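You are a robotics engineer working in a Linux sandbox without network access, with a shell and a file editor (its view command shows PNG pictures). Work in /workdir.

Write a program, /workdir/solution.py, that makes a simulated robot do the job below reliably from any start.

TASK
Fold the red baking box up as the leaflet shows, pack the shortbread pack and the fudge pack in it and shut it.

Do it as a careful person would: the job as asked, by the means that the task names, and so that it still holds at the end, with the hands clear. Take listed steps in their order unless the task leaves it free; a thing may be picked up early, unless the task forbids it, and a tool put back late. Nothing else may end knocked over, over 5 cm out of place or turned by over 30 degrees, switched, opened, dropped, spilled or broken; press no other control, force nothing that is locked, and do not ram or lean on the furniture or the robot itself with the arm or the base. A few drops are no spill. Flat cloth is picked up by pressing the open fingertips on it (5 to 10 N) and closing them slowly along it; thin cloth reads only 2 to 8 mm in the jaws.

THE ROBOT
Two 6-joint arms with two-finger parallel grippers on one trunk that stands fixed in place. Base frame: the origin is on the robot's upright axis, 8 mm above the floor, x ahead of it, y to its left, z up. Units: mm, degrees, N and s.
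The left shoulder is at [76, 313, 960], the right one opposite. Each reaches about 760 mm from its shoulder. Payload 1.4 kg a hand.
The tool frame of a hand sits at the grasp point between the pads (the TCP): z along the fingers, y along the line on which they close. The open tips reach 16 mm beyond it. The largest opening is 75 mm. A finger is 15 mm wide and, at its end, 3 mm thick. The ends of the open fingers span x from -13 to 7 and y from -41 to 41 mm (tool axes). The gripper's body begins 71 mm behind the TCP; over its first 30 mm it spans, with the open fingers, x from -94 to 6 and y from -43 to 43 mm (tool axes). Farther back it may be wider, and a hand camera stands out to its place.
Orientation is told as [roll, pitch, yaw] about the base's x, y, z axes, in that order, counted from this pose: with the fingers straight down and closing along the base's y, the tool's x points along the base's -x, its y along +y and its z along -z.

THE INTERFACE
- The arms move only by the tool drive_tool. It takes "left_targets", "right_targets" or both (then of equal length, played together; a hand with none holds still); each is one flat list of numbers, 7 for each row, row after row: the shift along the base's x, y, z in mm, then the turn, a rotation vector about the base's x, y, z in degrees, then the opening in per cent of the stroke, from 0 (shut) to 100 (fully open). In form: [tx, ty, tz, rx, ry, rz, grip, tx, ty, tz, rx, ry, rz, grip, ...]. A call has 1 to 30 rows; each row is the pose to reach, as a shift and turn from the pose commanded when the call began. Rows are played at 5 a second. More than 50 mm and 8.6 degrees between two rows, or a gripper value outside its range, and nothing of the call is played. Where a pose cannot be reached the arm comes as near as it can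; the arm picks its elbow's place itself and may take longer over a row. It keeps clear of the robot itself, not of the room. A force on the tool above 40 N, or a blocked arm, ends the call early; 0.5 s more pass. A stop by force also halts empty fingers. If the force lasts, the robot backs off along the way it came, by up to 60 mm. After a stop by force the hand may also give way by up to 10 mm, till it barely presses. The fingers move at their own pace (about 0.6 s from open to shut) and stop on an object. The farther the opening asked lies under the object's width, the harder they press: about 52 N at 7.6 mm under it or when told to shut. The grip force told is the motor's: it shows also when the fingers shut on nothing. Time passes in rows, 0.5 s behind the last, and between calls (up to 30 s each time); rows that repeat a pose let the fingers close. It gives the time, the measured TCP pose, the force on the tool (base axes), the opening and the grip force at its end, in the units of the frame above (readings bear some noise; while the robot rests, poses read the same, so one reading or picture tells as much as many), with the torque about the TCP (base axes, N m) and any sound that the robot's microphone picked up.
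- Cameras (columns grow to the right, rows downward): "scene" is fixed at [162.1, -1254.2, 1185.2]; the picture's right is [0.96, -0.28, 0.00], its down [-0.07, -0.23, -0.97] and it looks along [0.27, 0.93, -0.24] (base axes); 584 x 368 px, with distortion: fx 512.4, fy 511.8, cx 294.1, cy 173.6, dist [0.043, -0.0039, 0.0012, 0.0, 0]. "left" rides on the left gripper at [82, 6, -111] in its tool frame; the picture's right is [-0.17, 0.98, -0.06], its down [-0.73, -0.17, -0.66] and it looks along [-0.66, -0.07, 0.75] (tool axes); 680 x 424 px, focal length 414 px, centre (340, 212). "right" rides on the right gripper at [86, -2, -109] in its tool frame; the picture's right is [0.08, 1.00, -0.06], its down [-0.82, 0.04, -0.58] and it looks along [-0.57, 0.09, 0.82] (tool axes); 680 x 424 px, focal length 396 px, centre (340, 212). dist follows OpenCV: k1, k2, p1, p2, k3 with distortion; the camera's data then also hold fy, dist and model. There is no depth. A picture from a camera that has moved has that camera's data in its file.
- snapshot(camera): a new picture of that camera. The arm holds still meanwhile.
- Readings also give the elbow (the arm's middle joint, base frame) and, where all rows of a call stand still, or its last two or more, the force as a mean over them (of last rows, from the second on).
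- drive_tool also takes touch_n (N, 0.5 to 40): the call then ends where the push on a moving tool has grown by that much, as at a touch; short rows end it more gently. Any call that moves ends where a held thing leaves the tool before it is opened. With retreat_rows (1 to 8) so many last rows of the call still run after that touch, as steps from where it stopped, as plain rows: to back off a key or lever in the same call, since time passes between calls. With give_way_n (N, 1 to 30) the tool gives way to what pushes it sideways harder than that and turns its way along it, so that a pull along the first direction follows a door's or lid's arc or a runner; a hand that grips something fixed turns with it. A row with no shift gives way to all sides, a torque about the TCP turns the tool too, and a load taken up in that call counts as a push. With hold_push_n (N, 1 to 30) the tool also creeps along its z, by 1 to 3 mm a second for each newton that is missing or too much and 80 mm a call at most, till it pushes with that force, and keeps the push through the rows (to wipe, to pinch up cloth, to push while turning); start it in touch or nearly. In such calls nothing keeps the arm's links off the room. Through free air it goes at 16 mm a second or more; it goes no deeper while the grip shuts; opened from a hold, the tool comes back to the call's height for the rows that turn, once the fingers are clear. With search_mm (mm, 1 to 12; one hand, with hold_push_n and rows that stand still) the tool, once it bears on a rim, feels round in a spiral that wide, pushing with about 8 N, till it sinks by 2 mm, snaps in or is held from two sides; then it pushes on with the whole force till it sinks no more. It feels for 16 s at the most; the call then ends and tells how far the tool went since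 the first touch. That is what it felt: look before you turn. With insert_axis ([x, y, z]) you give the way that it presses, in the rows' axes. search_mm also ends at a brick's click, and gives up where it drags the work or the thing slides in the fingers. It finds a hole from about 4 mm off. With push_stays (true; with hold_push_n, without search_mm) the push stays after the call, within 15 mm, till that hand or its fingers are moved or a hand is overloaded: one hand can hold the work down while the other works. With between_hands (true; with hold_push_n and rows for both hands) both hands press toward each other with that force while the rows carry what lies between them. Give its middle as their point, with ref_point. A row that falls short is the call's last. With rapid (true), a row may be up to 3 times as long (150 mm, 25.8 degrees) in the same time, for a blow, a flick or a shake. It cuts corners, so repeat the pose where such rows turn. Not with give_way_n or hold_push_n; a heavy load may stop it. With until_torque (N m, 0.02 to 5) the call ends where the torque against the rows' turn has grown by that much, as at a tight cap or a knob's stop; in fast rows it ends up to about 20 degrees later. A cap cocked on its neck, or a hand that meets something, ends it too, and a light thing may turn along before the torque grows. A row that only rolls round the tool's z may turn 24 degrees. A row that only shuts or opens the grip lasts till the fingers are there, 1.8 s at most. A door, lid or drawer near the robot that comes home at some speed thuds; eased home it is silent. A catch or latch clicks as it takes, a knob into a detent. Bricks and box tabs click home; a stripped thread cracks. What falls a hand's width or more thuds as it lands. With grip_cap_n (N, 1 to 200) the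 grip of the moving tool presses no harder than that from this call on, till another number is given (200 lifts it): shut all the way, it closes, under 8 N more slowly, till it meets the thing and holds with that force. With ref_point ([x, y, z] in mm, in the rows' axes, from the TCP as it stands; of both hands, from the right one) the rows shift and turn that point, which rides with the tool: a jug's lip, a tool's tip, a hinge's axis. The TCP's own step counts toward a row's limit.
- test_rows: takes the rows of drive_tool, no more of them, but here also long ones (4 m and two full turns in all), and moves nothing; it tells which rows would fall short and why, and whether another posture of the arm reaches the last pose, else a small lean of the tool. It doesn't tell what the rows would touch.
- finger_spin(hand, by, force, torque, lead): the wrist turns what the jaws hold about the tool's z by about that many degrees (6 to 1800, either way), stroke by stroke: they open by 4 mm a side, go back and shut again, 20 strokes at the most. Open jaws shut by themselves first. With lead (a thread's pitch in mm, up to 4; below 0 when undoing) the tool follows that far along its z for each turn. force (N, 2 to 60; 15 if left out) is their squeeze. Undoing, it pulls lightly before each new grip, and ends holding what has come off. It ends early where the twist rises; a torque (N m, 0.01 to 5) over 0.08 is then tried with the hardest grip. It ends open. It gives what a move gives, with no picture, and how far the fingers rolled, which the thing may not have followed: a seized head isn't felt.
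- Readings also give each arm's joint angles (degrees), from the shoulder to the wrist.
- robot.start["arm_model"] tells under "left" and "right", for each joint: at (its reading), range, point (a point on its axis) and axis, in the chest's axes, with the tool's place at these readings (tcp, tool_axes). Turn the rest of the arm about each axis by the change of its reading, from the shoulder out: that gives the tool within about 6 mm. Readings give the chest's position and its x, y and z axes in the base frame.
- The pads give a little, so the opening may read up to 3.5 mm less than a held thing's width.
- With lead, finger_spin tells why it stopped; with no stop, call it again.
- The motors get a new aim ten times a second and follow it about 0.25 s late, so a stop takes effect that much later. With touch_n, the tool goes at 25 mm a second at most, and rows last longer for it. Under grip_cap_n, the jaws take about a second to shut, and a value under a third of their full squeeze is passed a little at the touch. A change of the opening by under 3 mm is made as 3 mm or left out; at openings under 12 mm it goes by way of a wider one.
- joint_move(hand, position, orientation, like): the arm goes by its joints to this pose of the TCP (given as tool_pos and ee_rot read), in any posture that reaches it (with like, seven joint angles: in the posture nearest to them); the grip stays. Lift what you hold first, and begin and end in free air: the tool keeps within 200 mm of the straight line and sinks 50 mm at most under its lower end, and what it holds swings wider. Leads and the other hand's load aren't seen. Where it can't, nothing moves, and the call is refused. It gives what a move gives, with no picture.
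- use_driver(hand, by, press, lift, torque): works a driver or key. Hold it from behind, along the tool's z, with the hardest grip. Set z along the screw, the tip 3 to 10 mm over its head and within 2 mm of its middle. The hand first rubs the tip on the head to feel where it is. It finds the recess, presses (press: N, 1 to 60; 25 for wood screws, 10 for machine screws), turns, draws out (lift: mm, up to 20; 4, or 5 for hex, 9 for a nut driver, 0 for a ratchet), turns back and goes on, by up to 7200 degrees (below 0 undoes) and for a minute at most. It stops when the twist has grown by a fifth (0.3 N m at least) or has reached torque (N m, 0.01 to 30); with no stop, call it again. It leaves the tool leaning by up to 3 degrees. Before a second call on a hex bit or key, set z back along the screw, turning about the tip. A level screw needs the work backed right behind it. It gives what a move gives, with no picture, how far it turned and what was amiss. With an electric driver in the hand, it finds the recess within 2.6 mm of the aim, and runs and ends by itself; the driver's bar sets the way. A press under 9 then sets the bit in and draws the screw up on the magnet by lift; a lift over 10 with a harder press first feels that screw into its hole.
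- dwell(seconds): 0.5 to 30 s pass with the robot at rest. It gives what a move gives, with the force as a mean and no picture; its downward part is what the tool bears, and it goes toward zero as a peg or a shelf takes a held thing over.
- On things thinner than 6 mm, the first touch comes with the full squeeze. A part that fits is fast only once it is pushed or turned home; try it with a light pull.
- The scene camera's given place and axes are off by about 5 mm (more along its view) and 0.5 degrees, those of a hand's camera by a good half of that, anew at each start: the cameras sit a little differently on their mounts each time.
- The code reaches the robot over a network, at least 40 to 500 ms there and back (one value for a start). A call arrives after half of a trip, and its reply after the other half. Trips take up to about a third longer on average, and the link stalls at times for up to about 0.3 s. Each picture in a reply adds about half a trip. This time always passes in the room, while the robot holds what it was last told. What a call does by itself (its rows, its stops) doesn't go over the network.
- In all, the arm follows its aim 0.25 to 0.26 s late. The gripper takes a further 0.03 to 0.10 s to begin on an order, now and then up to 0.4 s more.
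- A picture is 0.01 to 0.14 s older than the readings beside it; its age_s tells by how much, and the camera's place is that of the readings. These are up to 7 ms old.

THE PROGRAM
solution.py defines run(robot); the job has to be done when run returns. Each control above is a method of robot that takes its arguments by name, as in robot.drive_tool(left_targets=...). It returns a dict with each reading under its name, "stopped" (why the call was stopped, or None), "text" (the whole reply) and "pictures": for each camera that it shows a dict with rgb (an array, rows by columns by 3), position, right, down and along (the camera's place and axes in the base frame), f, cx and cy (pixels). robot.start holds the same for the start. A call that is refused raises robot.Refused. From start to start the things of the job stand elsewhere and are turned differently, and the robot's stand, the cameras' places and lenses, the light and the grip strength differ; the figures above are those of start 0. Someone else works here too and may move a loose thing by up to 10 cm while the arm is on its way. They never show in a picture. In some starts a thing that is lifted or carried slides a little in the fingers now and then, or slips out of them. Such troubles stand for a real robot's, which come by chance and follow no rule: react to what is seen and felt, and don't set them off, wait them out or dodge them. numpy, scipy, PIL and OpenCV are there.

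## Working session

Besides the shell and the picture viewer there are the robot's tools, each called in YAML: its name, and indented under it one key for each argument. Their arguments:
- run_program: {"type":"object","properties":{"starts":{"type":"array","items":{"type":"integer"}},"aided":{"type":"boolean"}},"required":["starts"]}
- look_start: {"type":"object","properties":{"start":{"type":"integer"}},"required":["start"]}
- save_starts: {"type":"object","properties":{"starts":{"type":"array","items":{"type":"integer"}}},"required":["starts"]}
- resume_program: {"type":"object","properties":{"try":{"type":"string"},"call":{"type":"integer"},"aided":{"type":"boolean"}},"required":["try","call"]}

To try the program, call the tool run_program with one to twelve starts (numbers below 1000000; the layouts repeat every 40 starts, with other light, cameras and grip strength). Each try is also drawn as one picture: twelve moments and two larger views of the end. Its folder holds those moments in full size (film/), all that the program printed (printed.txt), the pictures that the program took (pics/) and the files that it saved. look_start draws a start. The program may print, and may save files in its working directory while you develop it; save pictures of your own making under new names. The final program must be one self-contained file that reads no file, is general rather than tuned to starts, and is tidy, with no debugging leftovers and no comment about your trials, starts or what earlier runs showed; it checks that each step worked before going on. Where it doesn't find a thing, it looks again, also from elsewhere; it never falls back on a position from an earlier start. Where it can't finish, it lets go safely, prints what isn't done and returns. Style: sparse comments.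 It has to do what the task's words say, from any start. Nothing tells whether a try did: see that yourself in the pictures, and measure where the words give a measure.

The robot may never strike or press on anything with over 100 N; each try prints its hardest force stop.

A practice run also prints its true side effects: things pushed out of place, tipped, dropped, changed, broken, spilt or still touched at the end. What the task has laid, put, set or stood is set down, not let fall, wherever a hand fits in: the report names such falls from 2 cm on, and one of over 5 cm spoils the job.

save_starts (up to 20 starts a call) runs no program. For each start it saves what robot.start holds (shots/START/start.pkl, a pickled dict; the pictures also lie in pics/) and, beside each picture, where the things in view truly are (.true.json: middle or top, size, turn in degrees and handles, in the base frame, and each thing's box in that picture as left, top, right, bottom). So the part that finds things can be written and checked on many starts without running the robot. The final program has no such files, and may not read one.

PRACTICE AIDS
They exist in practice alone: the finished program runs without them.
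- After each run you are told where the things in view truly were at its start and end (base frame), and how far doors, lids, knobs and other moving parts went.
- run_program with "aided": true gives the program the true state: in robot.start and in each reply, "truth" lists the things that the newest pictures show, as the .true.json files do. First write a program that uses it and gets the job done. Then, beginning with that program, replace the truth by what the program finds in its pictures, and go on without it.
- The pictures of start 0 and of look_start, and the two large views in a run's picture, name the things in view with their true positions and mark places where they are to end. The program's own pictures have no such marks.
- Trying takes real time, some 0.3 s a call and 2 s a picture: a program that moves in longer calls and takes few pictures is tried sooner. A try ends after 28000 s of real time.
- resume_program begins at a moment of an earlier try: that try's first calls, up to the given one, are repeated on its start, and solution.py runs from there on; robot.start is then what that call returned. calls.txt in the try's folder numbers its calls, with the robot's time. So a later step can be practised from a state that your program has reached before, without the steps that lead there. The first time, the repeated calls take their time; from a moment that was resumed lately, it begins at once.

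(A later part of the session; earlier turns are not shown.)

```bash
        crossing, yaw = find_table_edge(tracker, views)
        self.edge = crossing * X, spin(2, yaw)
        way = np.sign(cos(tracker.box.yaw - yaw))
        self.away, (self.lid_hand, self.front_hand) = way * X, HANDS[::int(way)]
        self.goal = tracker.box.placed(*(max(crossing + 82, 385) * X - 30 * way * spin(2, yaw) @ Y)[:2], yaw + 90 - 90 * way)

    def on_table(self, points):
        """How far behind the table's edge, and how far along it."""
        return ((points - self.edge[0]) @ self.edge[1])[..., :2]

    def spot(self, kind, views, middle=(480, 0), reach=(320, 800)):
        level = np.array([*middle[:2], self.table + 2 * PACK_HALF[2]])
        likeness, place, yaw = max((find_pack(kind, view, self.tracker.camera(view)[0], level, reach) for view in views), key=lambda fit: fit[0])
        self.packs.pop(kind, None)
        if likeness > .58:
            self.packs[kind] = Pack(place, yaw)
        return kind in self.packs

    def locate(self, kind):
        if kind not in self.packs and not any(self.spot(kind, views + [self.view('scene')]) for views in self.look_round()):
            raise Unfinished(f'the {kind} pack is not to be seen')
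        return self.packs[kind]

    def best_grasp(self, pack, walls=None, hands=HANDS, limit=np.inf):
        """The hand and the most upright grasp that reach a pack, clear of a box whose walls stand."""
        for cost, *form in GRASPS:
            options = []
            for hand in hands:
                for way in (1, -1) * bool(cost <= limit and np.linalg.norm((pack.place - shoulder(hand))[:2]) < 740):
                    aim = pack.grasp(way, *form)
                    room = self.room(hand, aim)
                    if room > 0 and walls and gap_to_area(pack.points, walls, FOLDED_AREA) > 0:
                        room = min(room, gap_to_block(hand_balls(hand, aim), walls.at(0, 122, 25), walls.R, [90, 217, 25]) - 8)
                    if room > 0 and self.room(hand, aim.but(shift=65 * Z)) > 0:
                        options.append((room, hand, (way, *form)))
            if options:
                return max(options)[1:]
        return None

    def reaching(self, hand, point, force=(0, 0, 0)):
        """An aim for the shut fingers that leans as far as the distance demands."""
        out = (point - shoulder(hand)) * [1, 1, 0]
        return Aim(point, tool(unit(out), np.clip((np.linalg.norm(out) - 440) / 5, 0, 37)), 0, force=force)

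    def draw_near(self, pack):
        """Slides a pack that no grasp reaches, by a light touch on its top."""
        hand = min(HANDS, key=lambda hand: np.linalg.norm(pack.place - shoulder(hand)))
        way = unit((shoulder(hand) + [360, 120 * SIDE[hand], 0] - pack.place) * [1, 1, 0])
        touch = max((pack.place + shift * spin(2, pack.yaw) @ X for shift in (-35, 35)), key=lambda point: point @ way)
        self.go(hand, self.reaching(hand, touch + 50 * Z))
        self.move(hand, self.reaching(hand, touch), self.reaching(hand, touch, -4 * Z), self.reaching(hand, touch + 70 * way, 2 * way - 4 * Z), step=6)

    def pick(self, kind):
        """Grips a pack where it is seen to lie; gives the hand and its grasp, or None."""
        walls = self.tracker.box if self.angle('front') > 45 else None
        pack = self.locate(kind)
        plan = self.best_grasp(pack, walls)
        hand = plan[0] if plan else min(HANDS, key=lambda hand: np.linalg.norm(pack.place - shoulder(hand)))
        self.rest(OTHER[hand])
        for _ in range(4):
            above = pack.grasp(*plan[1]) if plan else self.reaching(hand, pack.place + 50 * unit(shoulder(hand) - pack.place))
            self.go(hand, above.but(shift=70 * Z, width=STROKE))
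            view = self.view(hand)
            self.tracker.unsettle(1, .5, 1)
            self.tracker.follow(view)
            if not self.spot(kind, [view], pack.place, 130):
                return None
            before, pack = pack, self.packs[kind]
            plan = self.best_grasp(pack, walls, [hand])
            if np.linalg.norm(pack.place - before.place) < 10:
                break
        if not plan:
            if not self.best_grasp(pack, walls):
                self.draw_near(pack)
            return None
        arm, aim = self.arms[hand], pack.grasp(*plan[1])
        if walls and gap_to_area(pack.points, walls, FOLDED_AREA) < 20:
            aim = aim.but(width=64)
        self.travel({hand: aim.but(shift=55 * Z)})
        self.move(hand, aim.but(shift=26 * Z))
        self.settle(hand, 2.5, 1)
        self.move(hand, aim, step=7)
        self.move(hand, *[aim.but(width=52, tighter=30)] * 6, grip_cap_n=PACK_GRIP)
        if self.holds_pack(hand):
            return hand, plan[1]
        self.move(hand, arm.now().but(width=aim.width), grip_cap_n=200)
        return None

    def holds_pack(self, hand):
        return 42 < self.arms[hand].width < 60 and self.arms[hand].squeeze > 3

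    def carry(self, hand, aim, height):
        """Takes the held pack to that height above the aim; False if it is lost on the way."""
        self.withdraw(hand, height + 4)
        if self.holds_pack(hand):
            self.travel({hand: aim.but(shift=height * Z, width=52, tighter=30, force=Z)}, 24)
        return self.holds_pack(hand)

    def set_down(self, hand, aim):
        held = aim.but(width=52, tighter=30)
        for height, step in ((30, 10), (10, 7), (-3, 4)):
            if self.holds_pack(hand):
                self.move(hand, held.but(shift=height * Z), step=step)
        loose = self.arms[hand].now().but(width=62)
        self.move(hand, loose, loose, grip_cap_n=200)
        self.withdraw(hand)

    def parking_place(self, kind, hand, way, lean, shift):
        """The best free spot for a held pack, and the hand's aim there."""
        path, others = box_path(self.tracker.box, self.goal, 7), [pack for name, pack in self.packs.items() if name != kind]
        known = self.on_table(self.packs[kind].points)[:, 1]
        spots = []
        for behind in range(45, 270, 20):
            for along in np.arange(min(-430, known.min()), max(431, known.max()), 20):
                for turn in (0, 90, -90):
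                    pack = Pack(self.edge[0] + self.edge[1] @ [behind, along, self.table + 20], atan2(*self.edge[1][1::-1, 0]) + turn + 90 - 90 * way)
                    if (self.on_table(pack.points)[:, 0].min() > 10 and all(pack.gap_to(other) > 30 for other in others)
                            and all(gap_to_area(pack.points, box, BLANK_AREA) > 25 for box in path)):
                        detour = 1000 * (gap_to_area(pack.points, self.goal, WORK_AREA) < 15)
                        spots.append((detour + abs(np.linalg.norm((pack.place - shoulder(hand))[:2]) - 380) + abs(along) + abs(turn), pack))
        for _, pack in sorted(spots, key=lambda spot: spot[0]):
            aim = pack.grasp(way, lean, 0, shift)
            if self.room(hand, aim) > 0:
                return pack, aim
        raise Unfinished(f'there is no room for the {kind} pack')

    def clear_away(self, kind, sliding):
        """Sets a pack aside if it lies where the blank is to slide, where the hands are to work or where they could not get it later."""
        def attempt(_):
            pack = self.locate(kind)
            if sliding:
                free = all(gap_to_area(pack.points, box, BLANK_AREA) > 15 for box in box_path(self.tracker.box, self.goal, 7))
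            else:
                free = gap_to_area(pack.points, self.goal, WORK_AREA) > 0 and self.best_grasp(pack, self.goal, limit=4)
            if not free and (held := self.pick(kind)):
                hand, (way, lean, _, shift) = held
                pack, aim = self.parking_place(kind, hand, way, lean, shift)
                del self.packs[kind]
                if self.carry(hand, aim, 32 if self.angle('left side') + self.angle('right side') < 45 else 64):
                    self.set_down(hand, aim)
                    self.spot(kind, [self.view(hand)], pack.place, 60)
            return free
        self.insist(attempt, 8, f'the {kind} pack cannot be set aside')

    def slide(self, path, spots):
        """Presses on the box at these spots, one for each hand, and slides it along the path."""
        tracks = {hand: np.array([box.at(*spot, HALF_CARD) for box in path]) for hand, spot in spots.items()}
        for hand, track in tracks.items():
            self.move(hand, self.reaching(hand, track[0] + 12 * Z), step=20)
            self.move(hand, *(self.reaching(hand, track[0], -force * Z) for force in (0, 3, 10)), step=5)
        orders = {}
        for hand, track in tracks.items():
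            steps = np.diff(track, axis=0)
            pulls = 4.2 * steps / np.maximum(np.linalg.norm(steps, axis=1, keepdims=True), 8 / len(steps))
            aims = [self.reaching(hand, track[0], f * pulls[0] - 10 * Z) for f in (.4, .8)]
            orders[hand] = self.arms[hand].orders(aims + [self.reaching(hand, point, pull - 10 * Z) for point, pull in zip(track[1:], pulls)])
        self.play(orders)
        for hand in spots:
            if self.arms[hand].aim:
                self.settle(hand, 5, 1, 2)
        self.play({hand: self.arms[hand].orders([self.arms[hand].now().but(force=-force * Z) for force in (8, 3, 0)]) for hand in spots})
        self.tracker.x[[0, 1, YAW]] = *path[-1].origin[:2], path[-1].yaw
        self.tracker.unsettle(15, 5)

    def sliding_plan(self):
        """A path toward the goal, and the spots at which both hands, or else one, can press all along it."""
        box = self.tracker.box
        across = (0, -55, 55, -105, 105) if self.angle('left side') + self.angle('right side') < 45 else (0,)

        def within_reach(hand, rows, path):
            spots = sorted(((x, y) for y in rows for x in across if panel_at(np.array([x, y])) >= 0), key=lambda spot: np.hypot(spot[0], spot[1] - rows[0]))
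            return next((spot for spot in spots if all(self.on_table(pose.at(*spot))[0] > 25 and self.room(hand, self.reaching(hand, pose.at(*spot))) > 3
                                                       for pose in path[::4] + path[-1:])), None)
        path = box_path(box, self.goal, int((np.linalg.norm(self.goal.origin - box.origin) + 3 * abs(wrap(self.goal.yaw - box.yaw))) / 10) + 3)
        for part in (path, path[:len(path) // 2 + 1]):
            spots = {self.front_hand: within_reach(self.front_hand, (-20, -60) if len(across) == 1 else (-60, -115, 0), part),
                     self.lid_hand: within_reach(self.lid_hand, (250, 290, 210), part)}
            if all(spots.values()):
                return part, spots
        shift = self.goal.at(0, 70) - box.at(0, 70)
        shift += self.edge[1] @ X * max(0, 60 - self.on_table(box.at(0, 230) + shift)[0])
        path = box_path(box, box.placed(*(box.origin + shift)[:2], box.yaw), int(np.linalg.norm(shift) / 10) + 3)
        for hand in sorted(HANDS, key=lambda hand: np.linalg.norm(box.at(0, 70) - shoulder(hand))):
            if spot := within_reach(hand, (60, 0, 170), path):
                return path, {hand: spot}
        raise Unfinished('the box lies out of reach')

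    def in_place(self, shift, turn):
        box = self.tracker.box
        return np.linalg.norm((box.at(0, 70) - self.goal.at(0, 70))[:2] * [1, .6]) < shift and abs(wrap(box.yaw - self.goal.yaw)) < turn

    def arrange(self):
        """Slides the box to where both hands can work on it, with the packs out of the way."""
        def attempt(k):
            if self.in_place(12 + k, 3 + k / 3):
                return True
            for kind in PACKS:
                self.clear_away(kind, True)
            path, spots = self.sliding_plan()
            self.rest(*(hand for hand in HANDS if hand not in spots or self.arms[hand].p[1] * SIDE[hand] < 100 and k == 0))
            for hand in spots:
                self.withdraw(hand, 100)
            self.travel({hand: self.reaching(hand, path[0].at(*spot, 100)) for hand, spot in spots.items()})
            if not any([self.look(hand) for hand in spots]):
                self.seek_box(next(iter(spots)))
            if max(np.linalg.norm(self.tracker.box.at(*spot) - path[0].at(*spot)) for spot in spots.values()) < 15:
                self.slide(box_path(self.tracker.box, path[-1], len(path)), spots)
                for hand in spots:
                    self.withdraw(hand, 100)
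                if not any([self.look(hand) for hand in spots]):
                    self.seek_box(next(iter(spots)))
            return False
        self.insist(attempt, 10, 'the box cannot be slid into reach')
        for kind in PACKS:
            self.clear_away(kind, False)

    def pack_in(self, kind, x):
        """Lays a pack in the box, lengthwise and x from its middle."""
        def attempt(_):
            if not (held := self.pick(kind)):
                return False
            hand, (_, lean, _, shift) = held
            del self.packs[kind]
            way = 1 if hand == self.front_hand else -1

            def berth():
                return Pack(self.tracker.box.at(x, 6, HALF_CARD + 20), self.tracker.box.yaw + 90)
            if not self.carry(hand, berth().grasp(way, lean, 0, shift), 66):
                return False
            if not self.look(hand):
                self.seek_box(hand)
            if not self.carry(hand, berth().grasp(way, lean, 0, shift), 58):
                return False
            self.settle(hand, 2, 2)
            self.set_down(hand, berth().grasp(way, lean, 0, shift))
            self.inspect(hand, -10 * way)
            if not self.spot(kind, [self.view(hand)], berth().place, 60):
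                return False
            flat = (self.packs[kind].points - self.tracker.box.origin) @ self.tracker.box.R
            return abs(flat[:, 0]).max() < 78 and -74 < flat[:, 1].min() and flat[:, 1].max() < 88
        self.insist(attempt, 6, f'the {kind} pack cannot be laid in the box')
E
cat > src/j_fold.py <<'E'


# ---------------------------------------------------------------- folding

PINCH_TILTS = (-2.4, -3.1, -1.8, -3.7, -2.4, -1.2, -3.1, -4.3)


def panel_length(name):
    _, point, out, outline = PANELS[name]
    return ((np.array(outline) - point) @ out).max() - 3 * (name == 'inner')


class Folder(Packer):
    def across(self, hand, name):
        """The plane across a crease that lies on the table, facing its panel's free edge."""
        _, point, out, _ = PANELS[name]
        middle, out = np.array([*point, 0.]), np.array([*out, 0.])
        blade = self.away if out[1] else Y if hand == self.front_hand else -Y
        return Plane(self.tracker, middle - blade * (50 if 'side' in name else 5 if 'wing' in name else 0), out, blade, 12)

    def pinch(self, hand, name, attempt, rolls=(33, 30, 27, 24)):
        """Pinches a lying panel's edge against a finger pressed behind its crease and rolls it up; True if it came along."""
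        at, arm, length = self.across(hand, name), self.arms[hand], panel_length(name)
        tilt, floor, wide = PINCH_TILTS[attempt % len(PINCH_TILTS)], HALF_CARD + 1.1, 74
        foot = start = length + 4 - wide
        if np.linalg.norm(at.fingertip(arm, -1) - [foot, floor + 10, 0]) > 20:
            self.approach(hand, at(foot, 80, tilt, wide, -1))
        self.move(hand, at(foot, floor + 10, tilt, wide, -1))
        if not self.look(hand):
            self.withdraw(hand)
            return False
        self.move(hand, at(foot, floor + 5, tilt, wide, -1))
        self.settle(hand)
        self.move(hand, *(at(foot, floor, tilt, wide, -1, push, press) for push, press in ((0, 0), (0, 4), (-4, 23))), step=6)
        arm.extra = np.zeros(6)
        foot, _, aside = at.fingertip(arm, -1)
        self.move(hand, at(foot, floor, tilt, wide, -1, -4, 23, aside))
        span = at.fingertip(arm) - at.fingertip(arm, -1)
        trim = np.clip(tilt - atan2(span[1], span[0]), -1.5, 1.5)

        def rolled(roll):
            chord = -foot * cos(roll) + np.sqrt(length ** 2 - (foot * sin(roll)) ** 2)
            return at(foot, floor, roll + trim, chord, -1, -4.5, 23, aside, tighter=25)
        top = next((roll for roll in rolls if self.room(hand, rolled(roll)) > 0), rolls[-1])
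        self.move(hand, *[rolled(tilt)] * 3, rolled(tilt + 4), rolled(top), step=7, grip_cap_n=10)
        came = arm.squeeze > 4
        reached = np.degrees(np.arcsin(np.clip(at.fingertip(arm)[1] / length, 0, 1)))
        foot = at.fingertip(arm, -1)[0]
        self.move(hand, at(foot, floor, top, wide, -1, 0, 10, aside), at(foot, floor + 12, top, wide, -1, aside=aside),
                  at(start, floor + 12, 0, wide, -1), grip_cap_n=200)
        self.tracker.expect(name, max(self.angle(name), .6 * (reached + self.angle(name) - 12.5)) if came else self.angle(name), 5)
        return came

    def bend(self, hand, name, top, moment, press):
        """Pushes a lifted panel over to the angle top and presses it there, since the card springs back by nearly half."""
        at, length = self.across(hand, name), panel_length(name)
        lever, begin = length - 9, np.clip(self.angle(name), 20, 80)

        def on(angle, force):
            if angle < 90:
                return at(length * cos(angle) + HALF_CARD, length * sin(angle) - 9, 0, 60, 1, -force, -.2 * force * cos(angle))
            return at(lever * cos(angle) + HALF_CARD * sin(angle), lever * sin(angle) - 4 * cos(angle), 0, 60, 1, -force * sin(angle), -force * cos(angle))
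        if at.fingertip(self.arms[hand])[1] > 40:
            self.approach(hand, at(length * cos(begin) + 10, 80, 0, STROKE))
            self.move(hand, at(length * cos(begin) + 10, length * sin(begin) - 9, 0, 70))
        if begin < 55:
            self.move(hand, on(begin, 0), on(begin + 12, 2), on(55, moment / length), on(65, moment / length), step=6)
            self.settle(hand, 3, 1)
        self.move(hand, on(80, moment / length), on(90, moment / lever), on(100, moment / lever), step=6)
        self.settle(hand, 3, 2)
        self.move(hand, *(on(angle, moment / lever) for angle in (120, 135, 155) if angle < top),
                  on(top, moment / lever).but(force=at(0, 0, push=-5 * (top < 150), press=press).force) if press else on(top, moment / lever), step=4)
        self.arms[hand].extra = np.zeros(6)
        self.move(hand, *(on(angle, 2.5) for angle in (160, 135) if angle < top), at(0, length - 8, 0, 60), at(24, length - 8, 0, 66), at(24, 80, 0, 66))

    def fold_up(self, hand, name, enough, bends, lookout):
        """Raises a lying panel till it rests at enough degrees; bends holds top, moment, press and the rest angle that they give."""
        bends = list(bends)

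        def attempt(k):
            if self.angle(name) < 16 and not (self.pinch(hand, name, k) and self.angle(name) >= 16):
                return False
            *recipe, rest = bends.pop(0) if len(bends) > 1 else bends[0]
            self.bend(hand, name, *recipe)
            self.tracker.expect(name, rest, 10)
            for ear in CREASES:
                if PANELS[ear][0] == name:
                    self.tracker.expect(ear, -17, 8)
            self.inspect(hand, lookout, name)
            return self.angle(name) > enough - k / 2
        self.insist(attempt, 12, f'the {name} does not stand up')

    def hold_base(self, hand):
        if not self.in_place(35, 9):
            self.rest(*HANDS)
            self.arrange()
        self.rest(OTHER[hand])
        self.tracker.unsettle(3, 1.5)
        if hand == self.lid_hand:
            self.hold(hand, self.plane(-22, 72 if self.angle('left back ear') < 45 else 45, -Y), roll=28)
        else:
            self.hold(hand, self.plane(-10, -20, Y), roll=20)

    def fold_sides(self):
        self.hold_base(self.lid_hand)
        for name in ('right side', 'left side'):
            self.fold_up(self.front_hand, name, 79, ((148, 195, 26, 85), (150, 195, 30, 88)), -115)

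    def turn_ear(self, hand, name):
        """Sweeps an ear in with the shut fingers, then squeezes it against its wall."""
        _, (x, y), _, _ = PANELS[name]
        plane = Plane(self.tracker, (0, 0), -np.sign(x) * X, -np.sign(y) * Y, 38)

        def at(x, y, z, width, roll=0, finger=1, push=0., nudge=0.):
            return plane(-x, z, roll, width, finger, push, aside=-y, nudge=nudge)
        self.approach(hand, at(50, 126, 80, STROKE))
        self.move(hand, at(120, 128, 62, 0, 5), at(117, 128, 12, 0, 12))
        self.move(hand, at(91, 128, 12, 0, 15, 1, .5), at(72, 125, 12, 0, 15, 1, 1.3), at(56, 115, 12, 0, 15, 1, 1, .5), at(48, 99, 12, 0, 15, 1, .3, 1), step=5)
        self.move(hand, at(48, 101, 18, 20), at(48, 101, 18, 66), at(49, 80, 18, 66, 0, 1, 0, 1), at(58, 61, 18, 56, 0, 1, -.5, 1), step=6)
        self.move(hand, *(at(88.5, 56, 18, width, 0, -1) for width in (26, 9, 9)), step=4)
        self.move(hand, at(88.5, 56, 18, STROKE, 0, -1), step=6)
        self.move(hand, at(100, 56, 18, STROKE, 0, -1), at(100, 50, 80, STROKE, 0, -1))
        self.tracker.expect(name, 92, 6)

    def fold_ears(self):
        for end, hand, lookout in (('back', self.lid_hand, 115), ('front', self.front_hand, -115)):
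            ears = [f'right {end} ear', f'left {end} ear']

            def attempt(k):
                for ear in ears:
                    if self.angle(ear) < 80:
                        self.turn_ear(hand, ear)
                self.inspect(hand, lookout, *ears)
                return min(map(self.angle, ears)) >= 80 - 3 * k
            self.hold_base(OTHER[hand])
            self.insist(attempt, 4, f'the {end} ears do not stay in')

    def raise_front(self, hand, at):
        """Gets under the inner wall's lifted edge and swings it up together with the front wall."""
        reach = 91 if self.angle('front') < 12 else 80

        def under(angle, radius):
            return at(-radius * cos(angle) - 3 * sin(angle), radius * sin(angle), 42 - angle / 5, 0, 1, 2 * sin(angle) + .5 * cos(angle), -2.6 * cos(angle))
        self.move(hand, at(-115, 30, 42))
        self.move(hand, at(-115, 4, 42), at(-113, .5, 42, press=2), at(-reach, .5, 42, push=1.5, press=1), step=5)
        self.move(hand, *(under(angle, np.interp(angle, (10, 60), (reach - 2, 78))) for angle in (10, 20, 30, 45, 60, 75)), under(99, 82), step=8)
        for name, angle in (('front', 87), ('rim', 12), ('inner', 17)):
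            self.tracker.expect(name, angle, 8)

    def roll_in(self, hand, at):
        """Rolls the rim and the inner wall over the ears and squeezes the double wall shut."""
        def over(angle, radius=34., roll=22):
            ahead = radius * sin(angle) - 3 * cos(angle)
            return at(ahead + 2.6, 48 + radius * cos(angle), roll, ahead + .7 * roll, 1, 5 * cos(angle + 15), 5 * sin(angle + 15))
        self.move(hand, over(30, 31), over(45, 31), over(60, 31), over(75, 32), step=4)
        self.move(hand, over(90), over(105), over(120), over(135, roll=10), step=4)
        self.move(hand, at(25.6, 20, 0, 29, 1, -1, 5), step=4)
        self.move(hand, *[at(19.6, 18, 0, 19, press=4)] * 2, grip_cap_n=15)
        self.move(hand, at(25.6, 10, 0, 28, press=3), step=4)
        for cap in (20, 30, 40, 200):
            if self.arms[hand].width > 12:
                self.move(hand, *[at(6.6, 8)] * 3, step=30, grip_cap_n=cap)
        self.move(hand, at(21.6, 16, 0, 36), at(21.6, 80, 0, 36), grip_cap_n=200)
        for name, angle in (('front', 90), ('rim', 80), ('inner', 100), ('left side', 89), ('right side', 89)):
            self.tracker.expect(name, angle, 6)

    def unroll_front(self, hand, at):
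        """Strokes a front wall that has sprung out again flat, for a new start."""
        self.approach(hand, at(25, 100, 10, STROKE))
        self.move(hand, at(25, 90, 10), at(25, 58, 10), at(-18, 50, 10, push=-1), at(-52, 38, 5, push=-2), at(-75, 27, 0, 0, 1, -2, 2),
                  at(-86, HALF_CARD, press=4), at(-86, HALF_CARD, press=10), step=8)
        self.move(hand, at(-86, HALF_CARD), at(-95, 25, 15), at(-125, 30, 42))

    def seat(self, hand, clicks):
        """Presses on the rim till the tabs have clicked home."""
        at = Plane(self.tracker, -87 * Y, X, Y)
        for x, force in ((0, 22), (48, 22), (-48, 22)):
            self.move(hand, at(x, 62))
            self.move(hand, *(at(x, 50, press=press) for press in (0, 3, 12, force, force, 0)), at(x, 62), step=4)
            if self.clicks >= clicks + 2:
                break
        for name in ('rim', 'inner'):
            self.tracker.expect(name, 90, 2)

    def fold_front(self):
        hand, at = self.front_hand, self.plane(0, -91.6, Y)

        def attempt(k):
            if self.angle('front') > 12 or self.angle('inner') > 25:
                self.unroll_front(hand, at)
            elif not self.pinch(hand, 'inner', k, (24,)):
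                return False
            self.raise_front(hand, at)
            if self.look(hand, 'front') and self.angle('front') < 45:
                self.tracker.expect('rim', 2, 5)
                self.inspect(hand, -170, 'front', 'inner')
                return False
            clicks = self.clicks
            self.roll_in(hand, at)
            self.inspect(hand, -100, 'front')
            if self.angle('front') < 75:
                self.tracker.expect('rim', 45, 20)
                self.tracker.expect('inner', 50, 20)
                return False
            self.seat(hand, clicks)
            self.inspect(hand, -100, 'front')
            return self.angle('front') > 80
        self.insist(attempt, 10, 'the front wall does not lock')

    def fold_back(self):
        """Stands the back wall up with the lid, then lays it down again to get at the wings."""
        hand, at = self.lid_hand, self.plane(0, 91.6, -Y)

        def under(angle, radius=232.):
            return at(-radius * cos(angle) - 3 * sin(angle), radius * sin(angle), 42, 0, 1, .8 * sin(angle), -.9 * cos(angle))

        def upon(angle, force, radius=200.):
            return at(-radius * cos(angle), radius * sin(angle) + HALF_CARD, .3 * angle, 0, 1, -force * sin(angle), force * cos(angle))

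        def attempt(k):
            if not self.pinch(hand, 'flap', k):
                return False
            self.move(hand, at(-276, 30, 42))
            self.move(hand, at(-276, 4, 42), at(-274, .5, 42, press=2), at(-243, .5, 42, push=2, press=1), step=5)
            self.move(hand, under(5, 238), *map(under, (15, 30)))
            self.move(hand, *map(under, (45, 60, 75, 90, 103)), step=16)
            self.move(hand, *map(under, (85, 70, 55, 42)), under(42, 290), upon(55, 0, 285), step=20)
            self.tracker.expect('back', 32, 10)
            raised = not self.look(hand, 'back') or self.angle('back') > 12
            self.move(hand, upon(55, 0), *(upon(angle, .8) for angle in (45, 30, 15, 0)), upon(0, 10), step=16)
            self.tracker.expect('back', 0, .5)
            self.tracker.expect('lid', 0, .5)
            return raised
        self.hold_base(self.front_hand)
        self.insist(attempt, 10, 'the back wall cannot be raised')

    def fold_wings(self):
        self.tracker.unsettle(3, 1.5)
        self.hold(self.front_hand, self.plane(0, 91.6, Y, 10), 2.5, 0, 70)
        self.withdraw(self.lid_hand)
        for name in ('right wing', 'left wing'):
            self.fold_up(self.lid_hand, name, 86, ((174, 170, 10, 93), (177, 170, 16, 95)), 320)
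        self.fold_up(self.lid_hand, 'flap', 45, ((112, 170, 0, 62),), 330)

    def lift_lid(self, hand, at):
        """Lifts the lid off the table by its flap; it stays a little raised."""
        flap = self.angle('flap')

        def grip(back, width, depth=24., lift=0.):
            ahead, up, _ = at.place(self.tracker.box.folded({'back': back, 'lid': 0, 'flap': flap}).at(0, 312.5 + depth, 0, 'flap'))
            return at(ahead, up, 95 - back - flap, width, 0, press=-lift)
        back = self.angle('back')
        self.approach(hand, grip(back, STROKE, 100))
        self.move(hand, grip(back, 40, 60), grip(back, 36))
        self.move(hand, *[grip(back, 0)] * 8, grip_cap_n=8)
        self.move(hand, *(grip(angle, 0, lift=.5) for angle in (20, 35, 48) if angle > back), grip(22, 0))
        self.move(hand, grip(22, 50), grip(22, 50, 75), grip_cap_n=200)
        self.move(hand, at(-280, 140, 42, STROKE), step=20)
        self.tracker.expect('back', 15, 10)
        self.tracker.expect('lid', 2, 2)

    def on_lid(self, at, angle, radius, roll, moment=0., width=0., finger=1, above=0.):
        return at(radius * sin(angle) - 3 * cos(angle), 48 + radius * cos(angle) + HALF_CARD * sin(angle) + above, roll, width, finger,
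                  moment / radius * cos(angle), moment / radius * sin(angle))

    def swing_lid(self, hand, at):
        def under(angle, radius=195.):
            return at(-radius * cos(angle) - 3 * sin(angle), radius * sin(angle), 50 - angle / 10, 0, 1, angle / 100 * sin(angle), -angle / 100 * cos(angle))
        self.move(hand, at(-268, 8, 50), step=18)
        self.move(hand, under(2, 212), under(10, 205), under(20), under(30))
        self.move(hand, *map(under, (45, 60, 75, 90)), step=16)
        self.move(hand, *(self.on_lid(at, angle, 148, 41 - angle / 5, 180) for angle in (15, 30, 45)), step=10)
        self.move(hand, self.on_lid(at, 60, 148, 29, 180), step=6)
        self.tracker.expect('back', 90, 2)
        self.tracker.expect('lid', 60, 4)

    def tuck(self, at):
        """One hand backs the box; the other stands astride the lid's front crease, curls the flap in and presses the lid home."""
        front, back = self.front_hand, self.lid_hand

        def astride(lid, flap, depth, pull, press):
            box = self.tracker.box.folded({'back': 88, 'lid': lid, 'flap': flap})
            rear = at.place(box.at(0, 267.5, -HALF_CARD, 'lid'))
            span = at.place(box.at(0, 312.5 + depth, -HALF_CARD, 'flap')) - rear
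            return at(*rear[:2], atan2(span[1], span[0]), np.linalg.norm(span), -1, -pull, press)
        self.move(back, self.on_lid(at, 69, 105, 40, 180), step=8)
        self.tracker.expect('lid', 71, 4)
        self.move(front, at(232, 130, -20, 74), self.on_lid(at, 70, 141, -20, 0, 74, -1, 40))
        self.look(front)
        self.move(front, self.on_lid(at, 70, 141, -20, 90, 74, -1), step=6)
        self.move(back, self.on_lid(at, 55, 100, 40), at(-33, 70, 20), at(-20, 20, 5), at(-12, 8, 5))
        self.move(back, at(-12, -HALF_CARD, 5), at(-12, -HALF_CARD, 5, push=2, press=16), step=4)
        self.move(front, *(astride(72, flap, 28, pull, 1.4) for flap, pull in ((40, 0), (60, 0), (80, 1.5), (95, 2.5), (108, 3))), step=4)
        self.settle(front, 2.5)
        self.move(front, astride(82, 108, 28, 3, 2), step=4)
        self.arms[front].extra = np.zeros(6)
        self.move(front, astride(84, 95, 18, 1, 3), astride(86, 80, 6, 0, 4), step=4)
        self.move(front, *(self.on_lid(at, 90, 128, 8, moment, 45, -1) for moment in (500, 1500, 1500)), step=4)
        self.move(front, self.on_lid(at, 90, 128, 8, 0, 45, -1), self.on_lid(at, 90, 150, -10, 0, STROKE, -1, 90))
        self.move(back, at(-12, -HALF_CARD, 5), at(-24, 10, 15), at(-80, 110, 20))
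        for name, angle in (('back', 88), ('lid', 90), ('flap', 89)):
            self.tracker.expect(name, angle, 3)

    def shut(self):
        hand, at, rim = self.lid_hand, self.plane(0, 91.6, -Y), self.plane(0, -88, Y)

        def lift(_):
            self.lift_lid(hand, at)
            return self.look(hand, 'back') and self.angle('back') > 5

        def tuck(k):
            if k:
                self.go(hand, self.on_lid(at, 30, 120, 40))
                self.move(hand, self.on_lid(at, 50, 110, 40, 100))
                self.go(self.front_hand, at(232, 130, -20, 74))
            self.tuck(at)
            self.inspect(self.front_hand, -125, 'lid')
            return self.angle('back') + self.angle('lid') > 173
        self.rest(hand)
        self.tracker.unsettle(3, 1.5)
        self.hold(self.front_hand, rim, 51, 30, 0, 10)
        self.insist(lift, 4, 'the lid cannot be lifted')
        self.swing_lid(hand, at)
        self.move(self.front_hand, rim(0, 51, 30), rim(-50, 71, 30))
        self.insist(tuck, 3, 'the lid does not stay shut')

    def pack(self):
        self.rest(*HANDS)
        self.tracker.unsettle(3, 1.5)
        self.tracker.expect('back', 2, 3)
        for kind, x in zip(PACKS, (36, -36)):
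            self.pack_in(kind, x * self.away[0])

    def let_go(self):
        """Sets down a pack that is still held and takes both hands clear."""
        for hand, arm in self.arms.items():
            if self.holds_pack(hand) and arm.grip < 25:
                self.set_down(hand, arm.now().but(shift=(self.table + 6 - arm.now().point[2]) * Z))
            elif arm.squeeze > 3 and arm.width > 2:
                self.move(hand, arm.now().but(width=min(STROKE, arm.width + 25)), grip_cap_n=200)
        self.rest(*HANDS)


def run(robot):
    job = Folder(robot)
    steps = [('find the things', job.survey), ('make room', job.arrange), ('raise the side walls', job.fold_sides),
             ('turn the ears in', job.fold_ears), ('lock the front wall', job.fold_front), ('raise the back wall', job.fold_back),
             ('fold the wings and the flap', job.fold_wings), ('pack the box', job.pack), ('shut the lid', job.shut)]
    try:
        while steps:
            steps[0][1]()
            steps.pop(0)
    except (Unfinished, robot.Refused) as reason:
        print(f'Stopped: {reason}. Not done: {", ".join(name for name, _ in steps)}.')
    try:
        job.let_go()
    except (Unfinished, robot.Refused) as reason:
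        print(f'The hands could not be taken clear: {reason}.')
E
cp dev/hx.py dev/hx_old.py; cp dev/dry.py dev/dry_old.py
```

```text
(no output)
```

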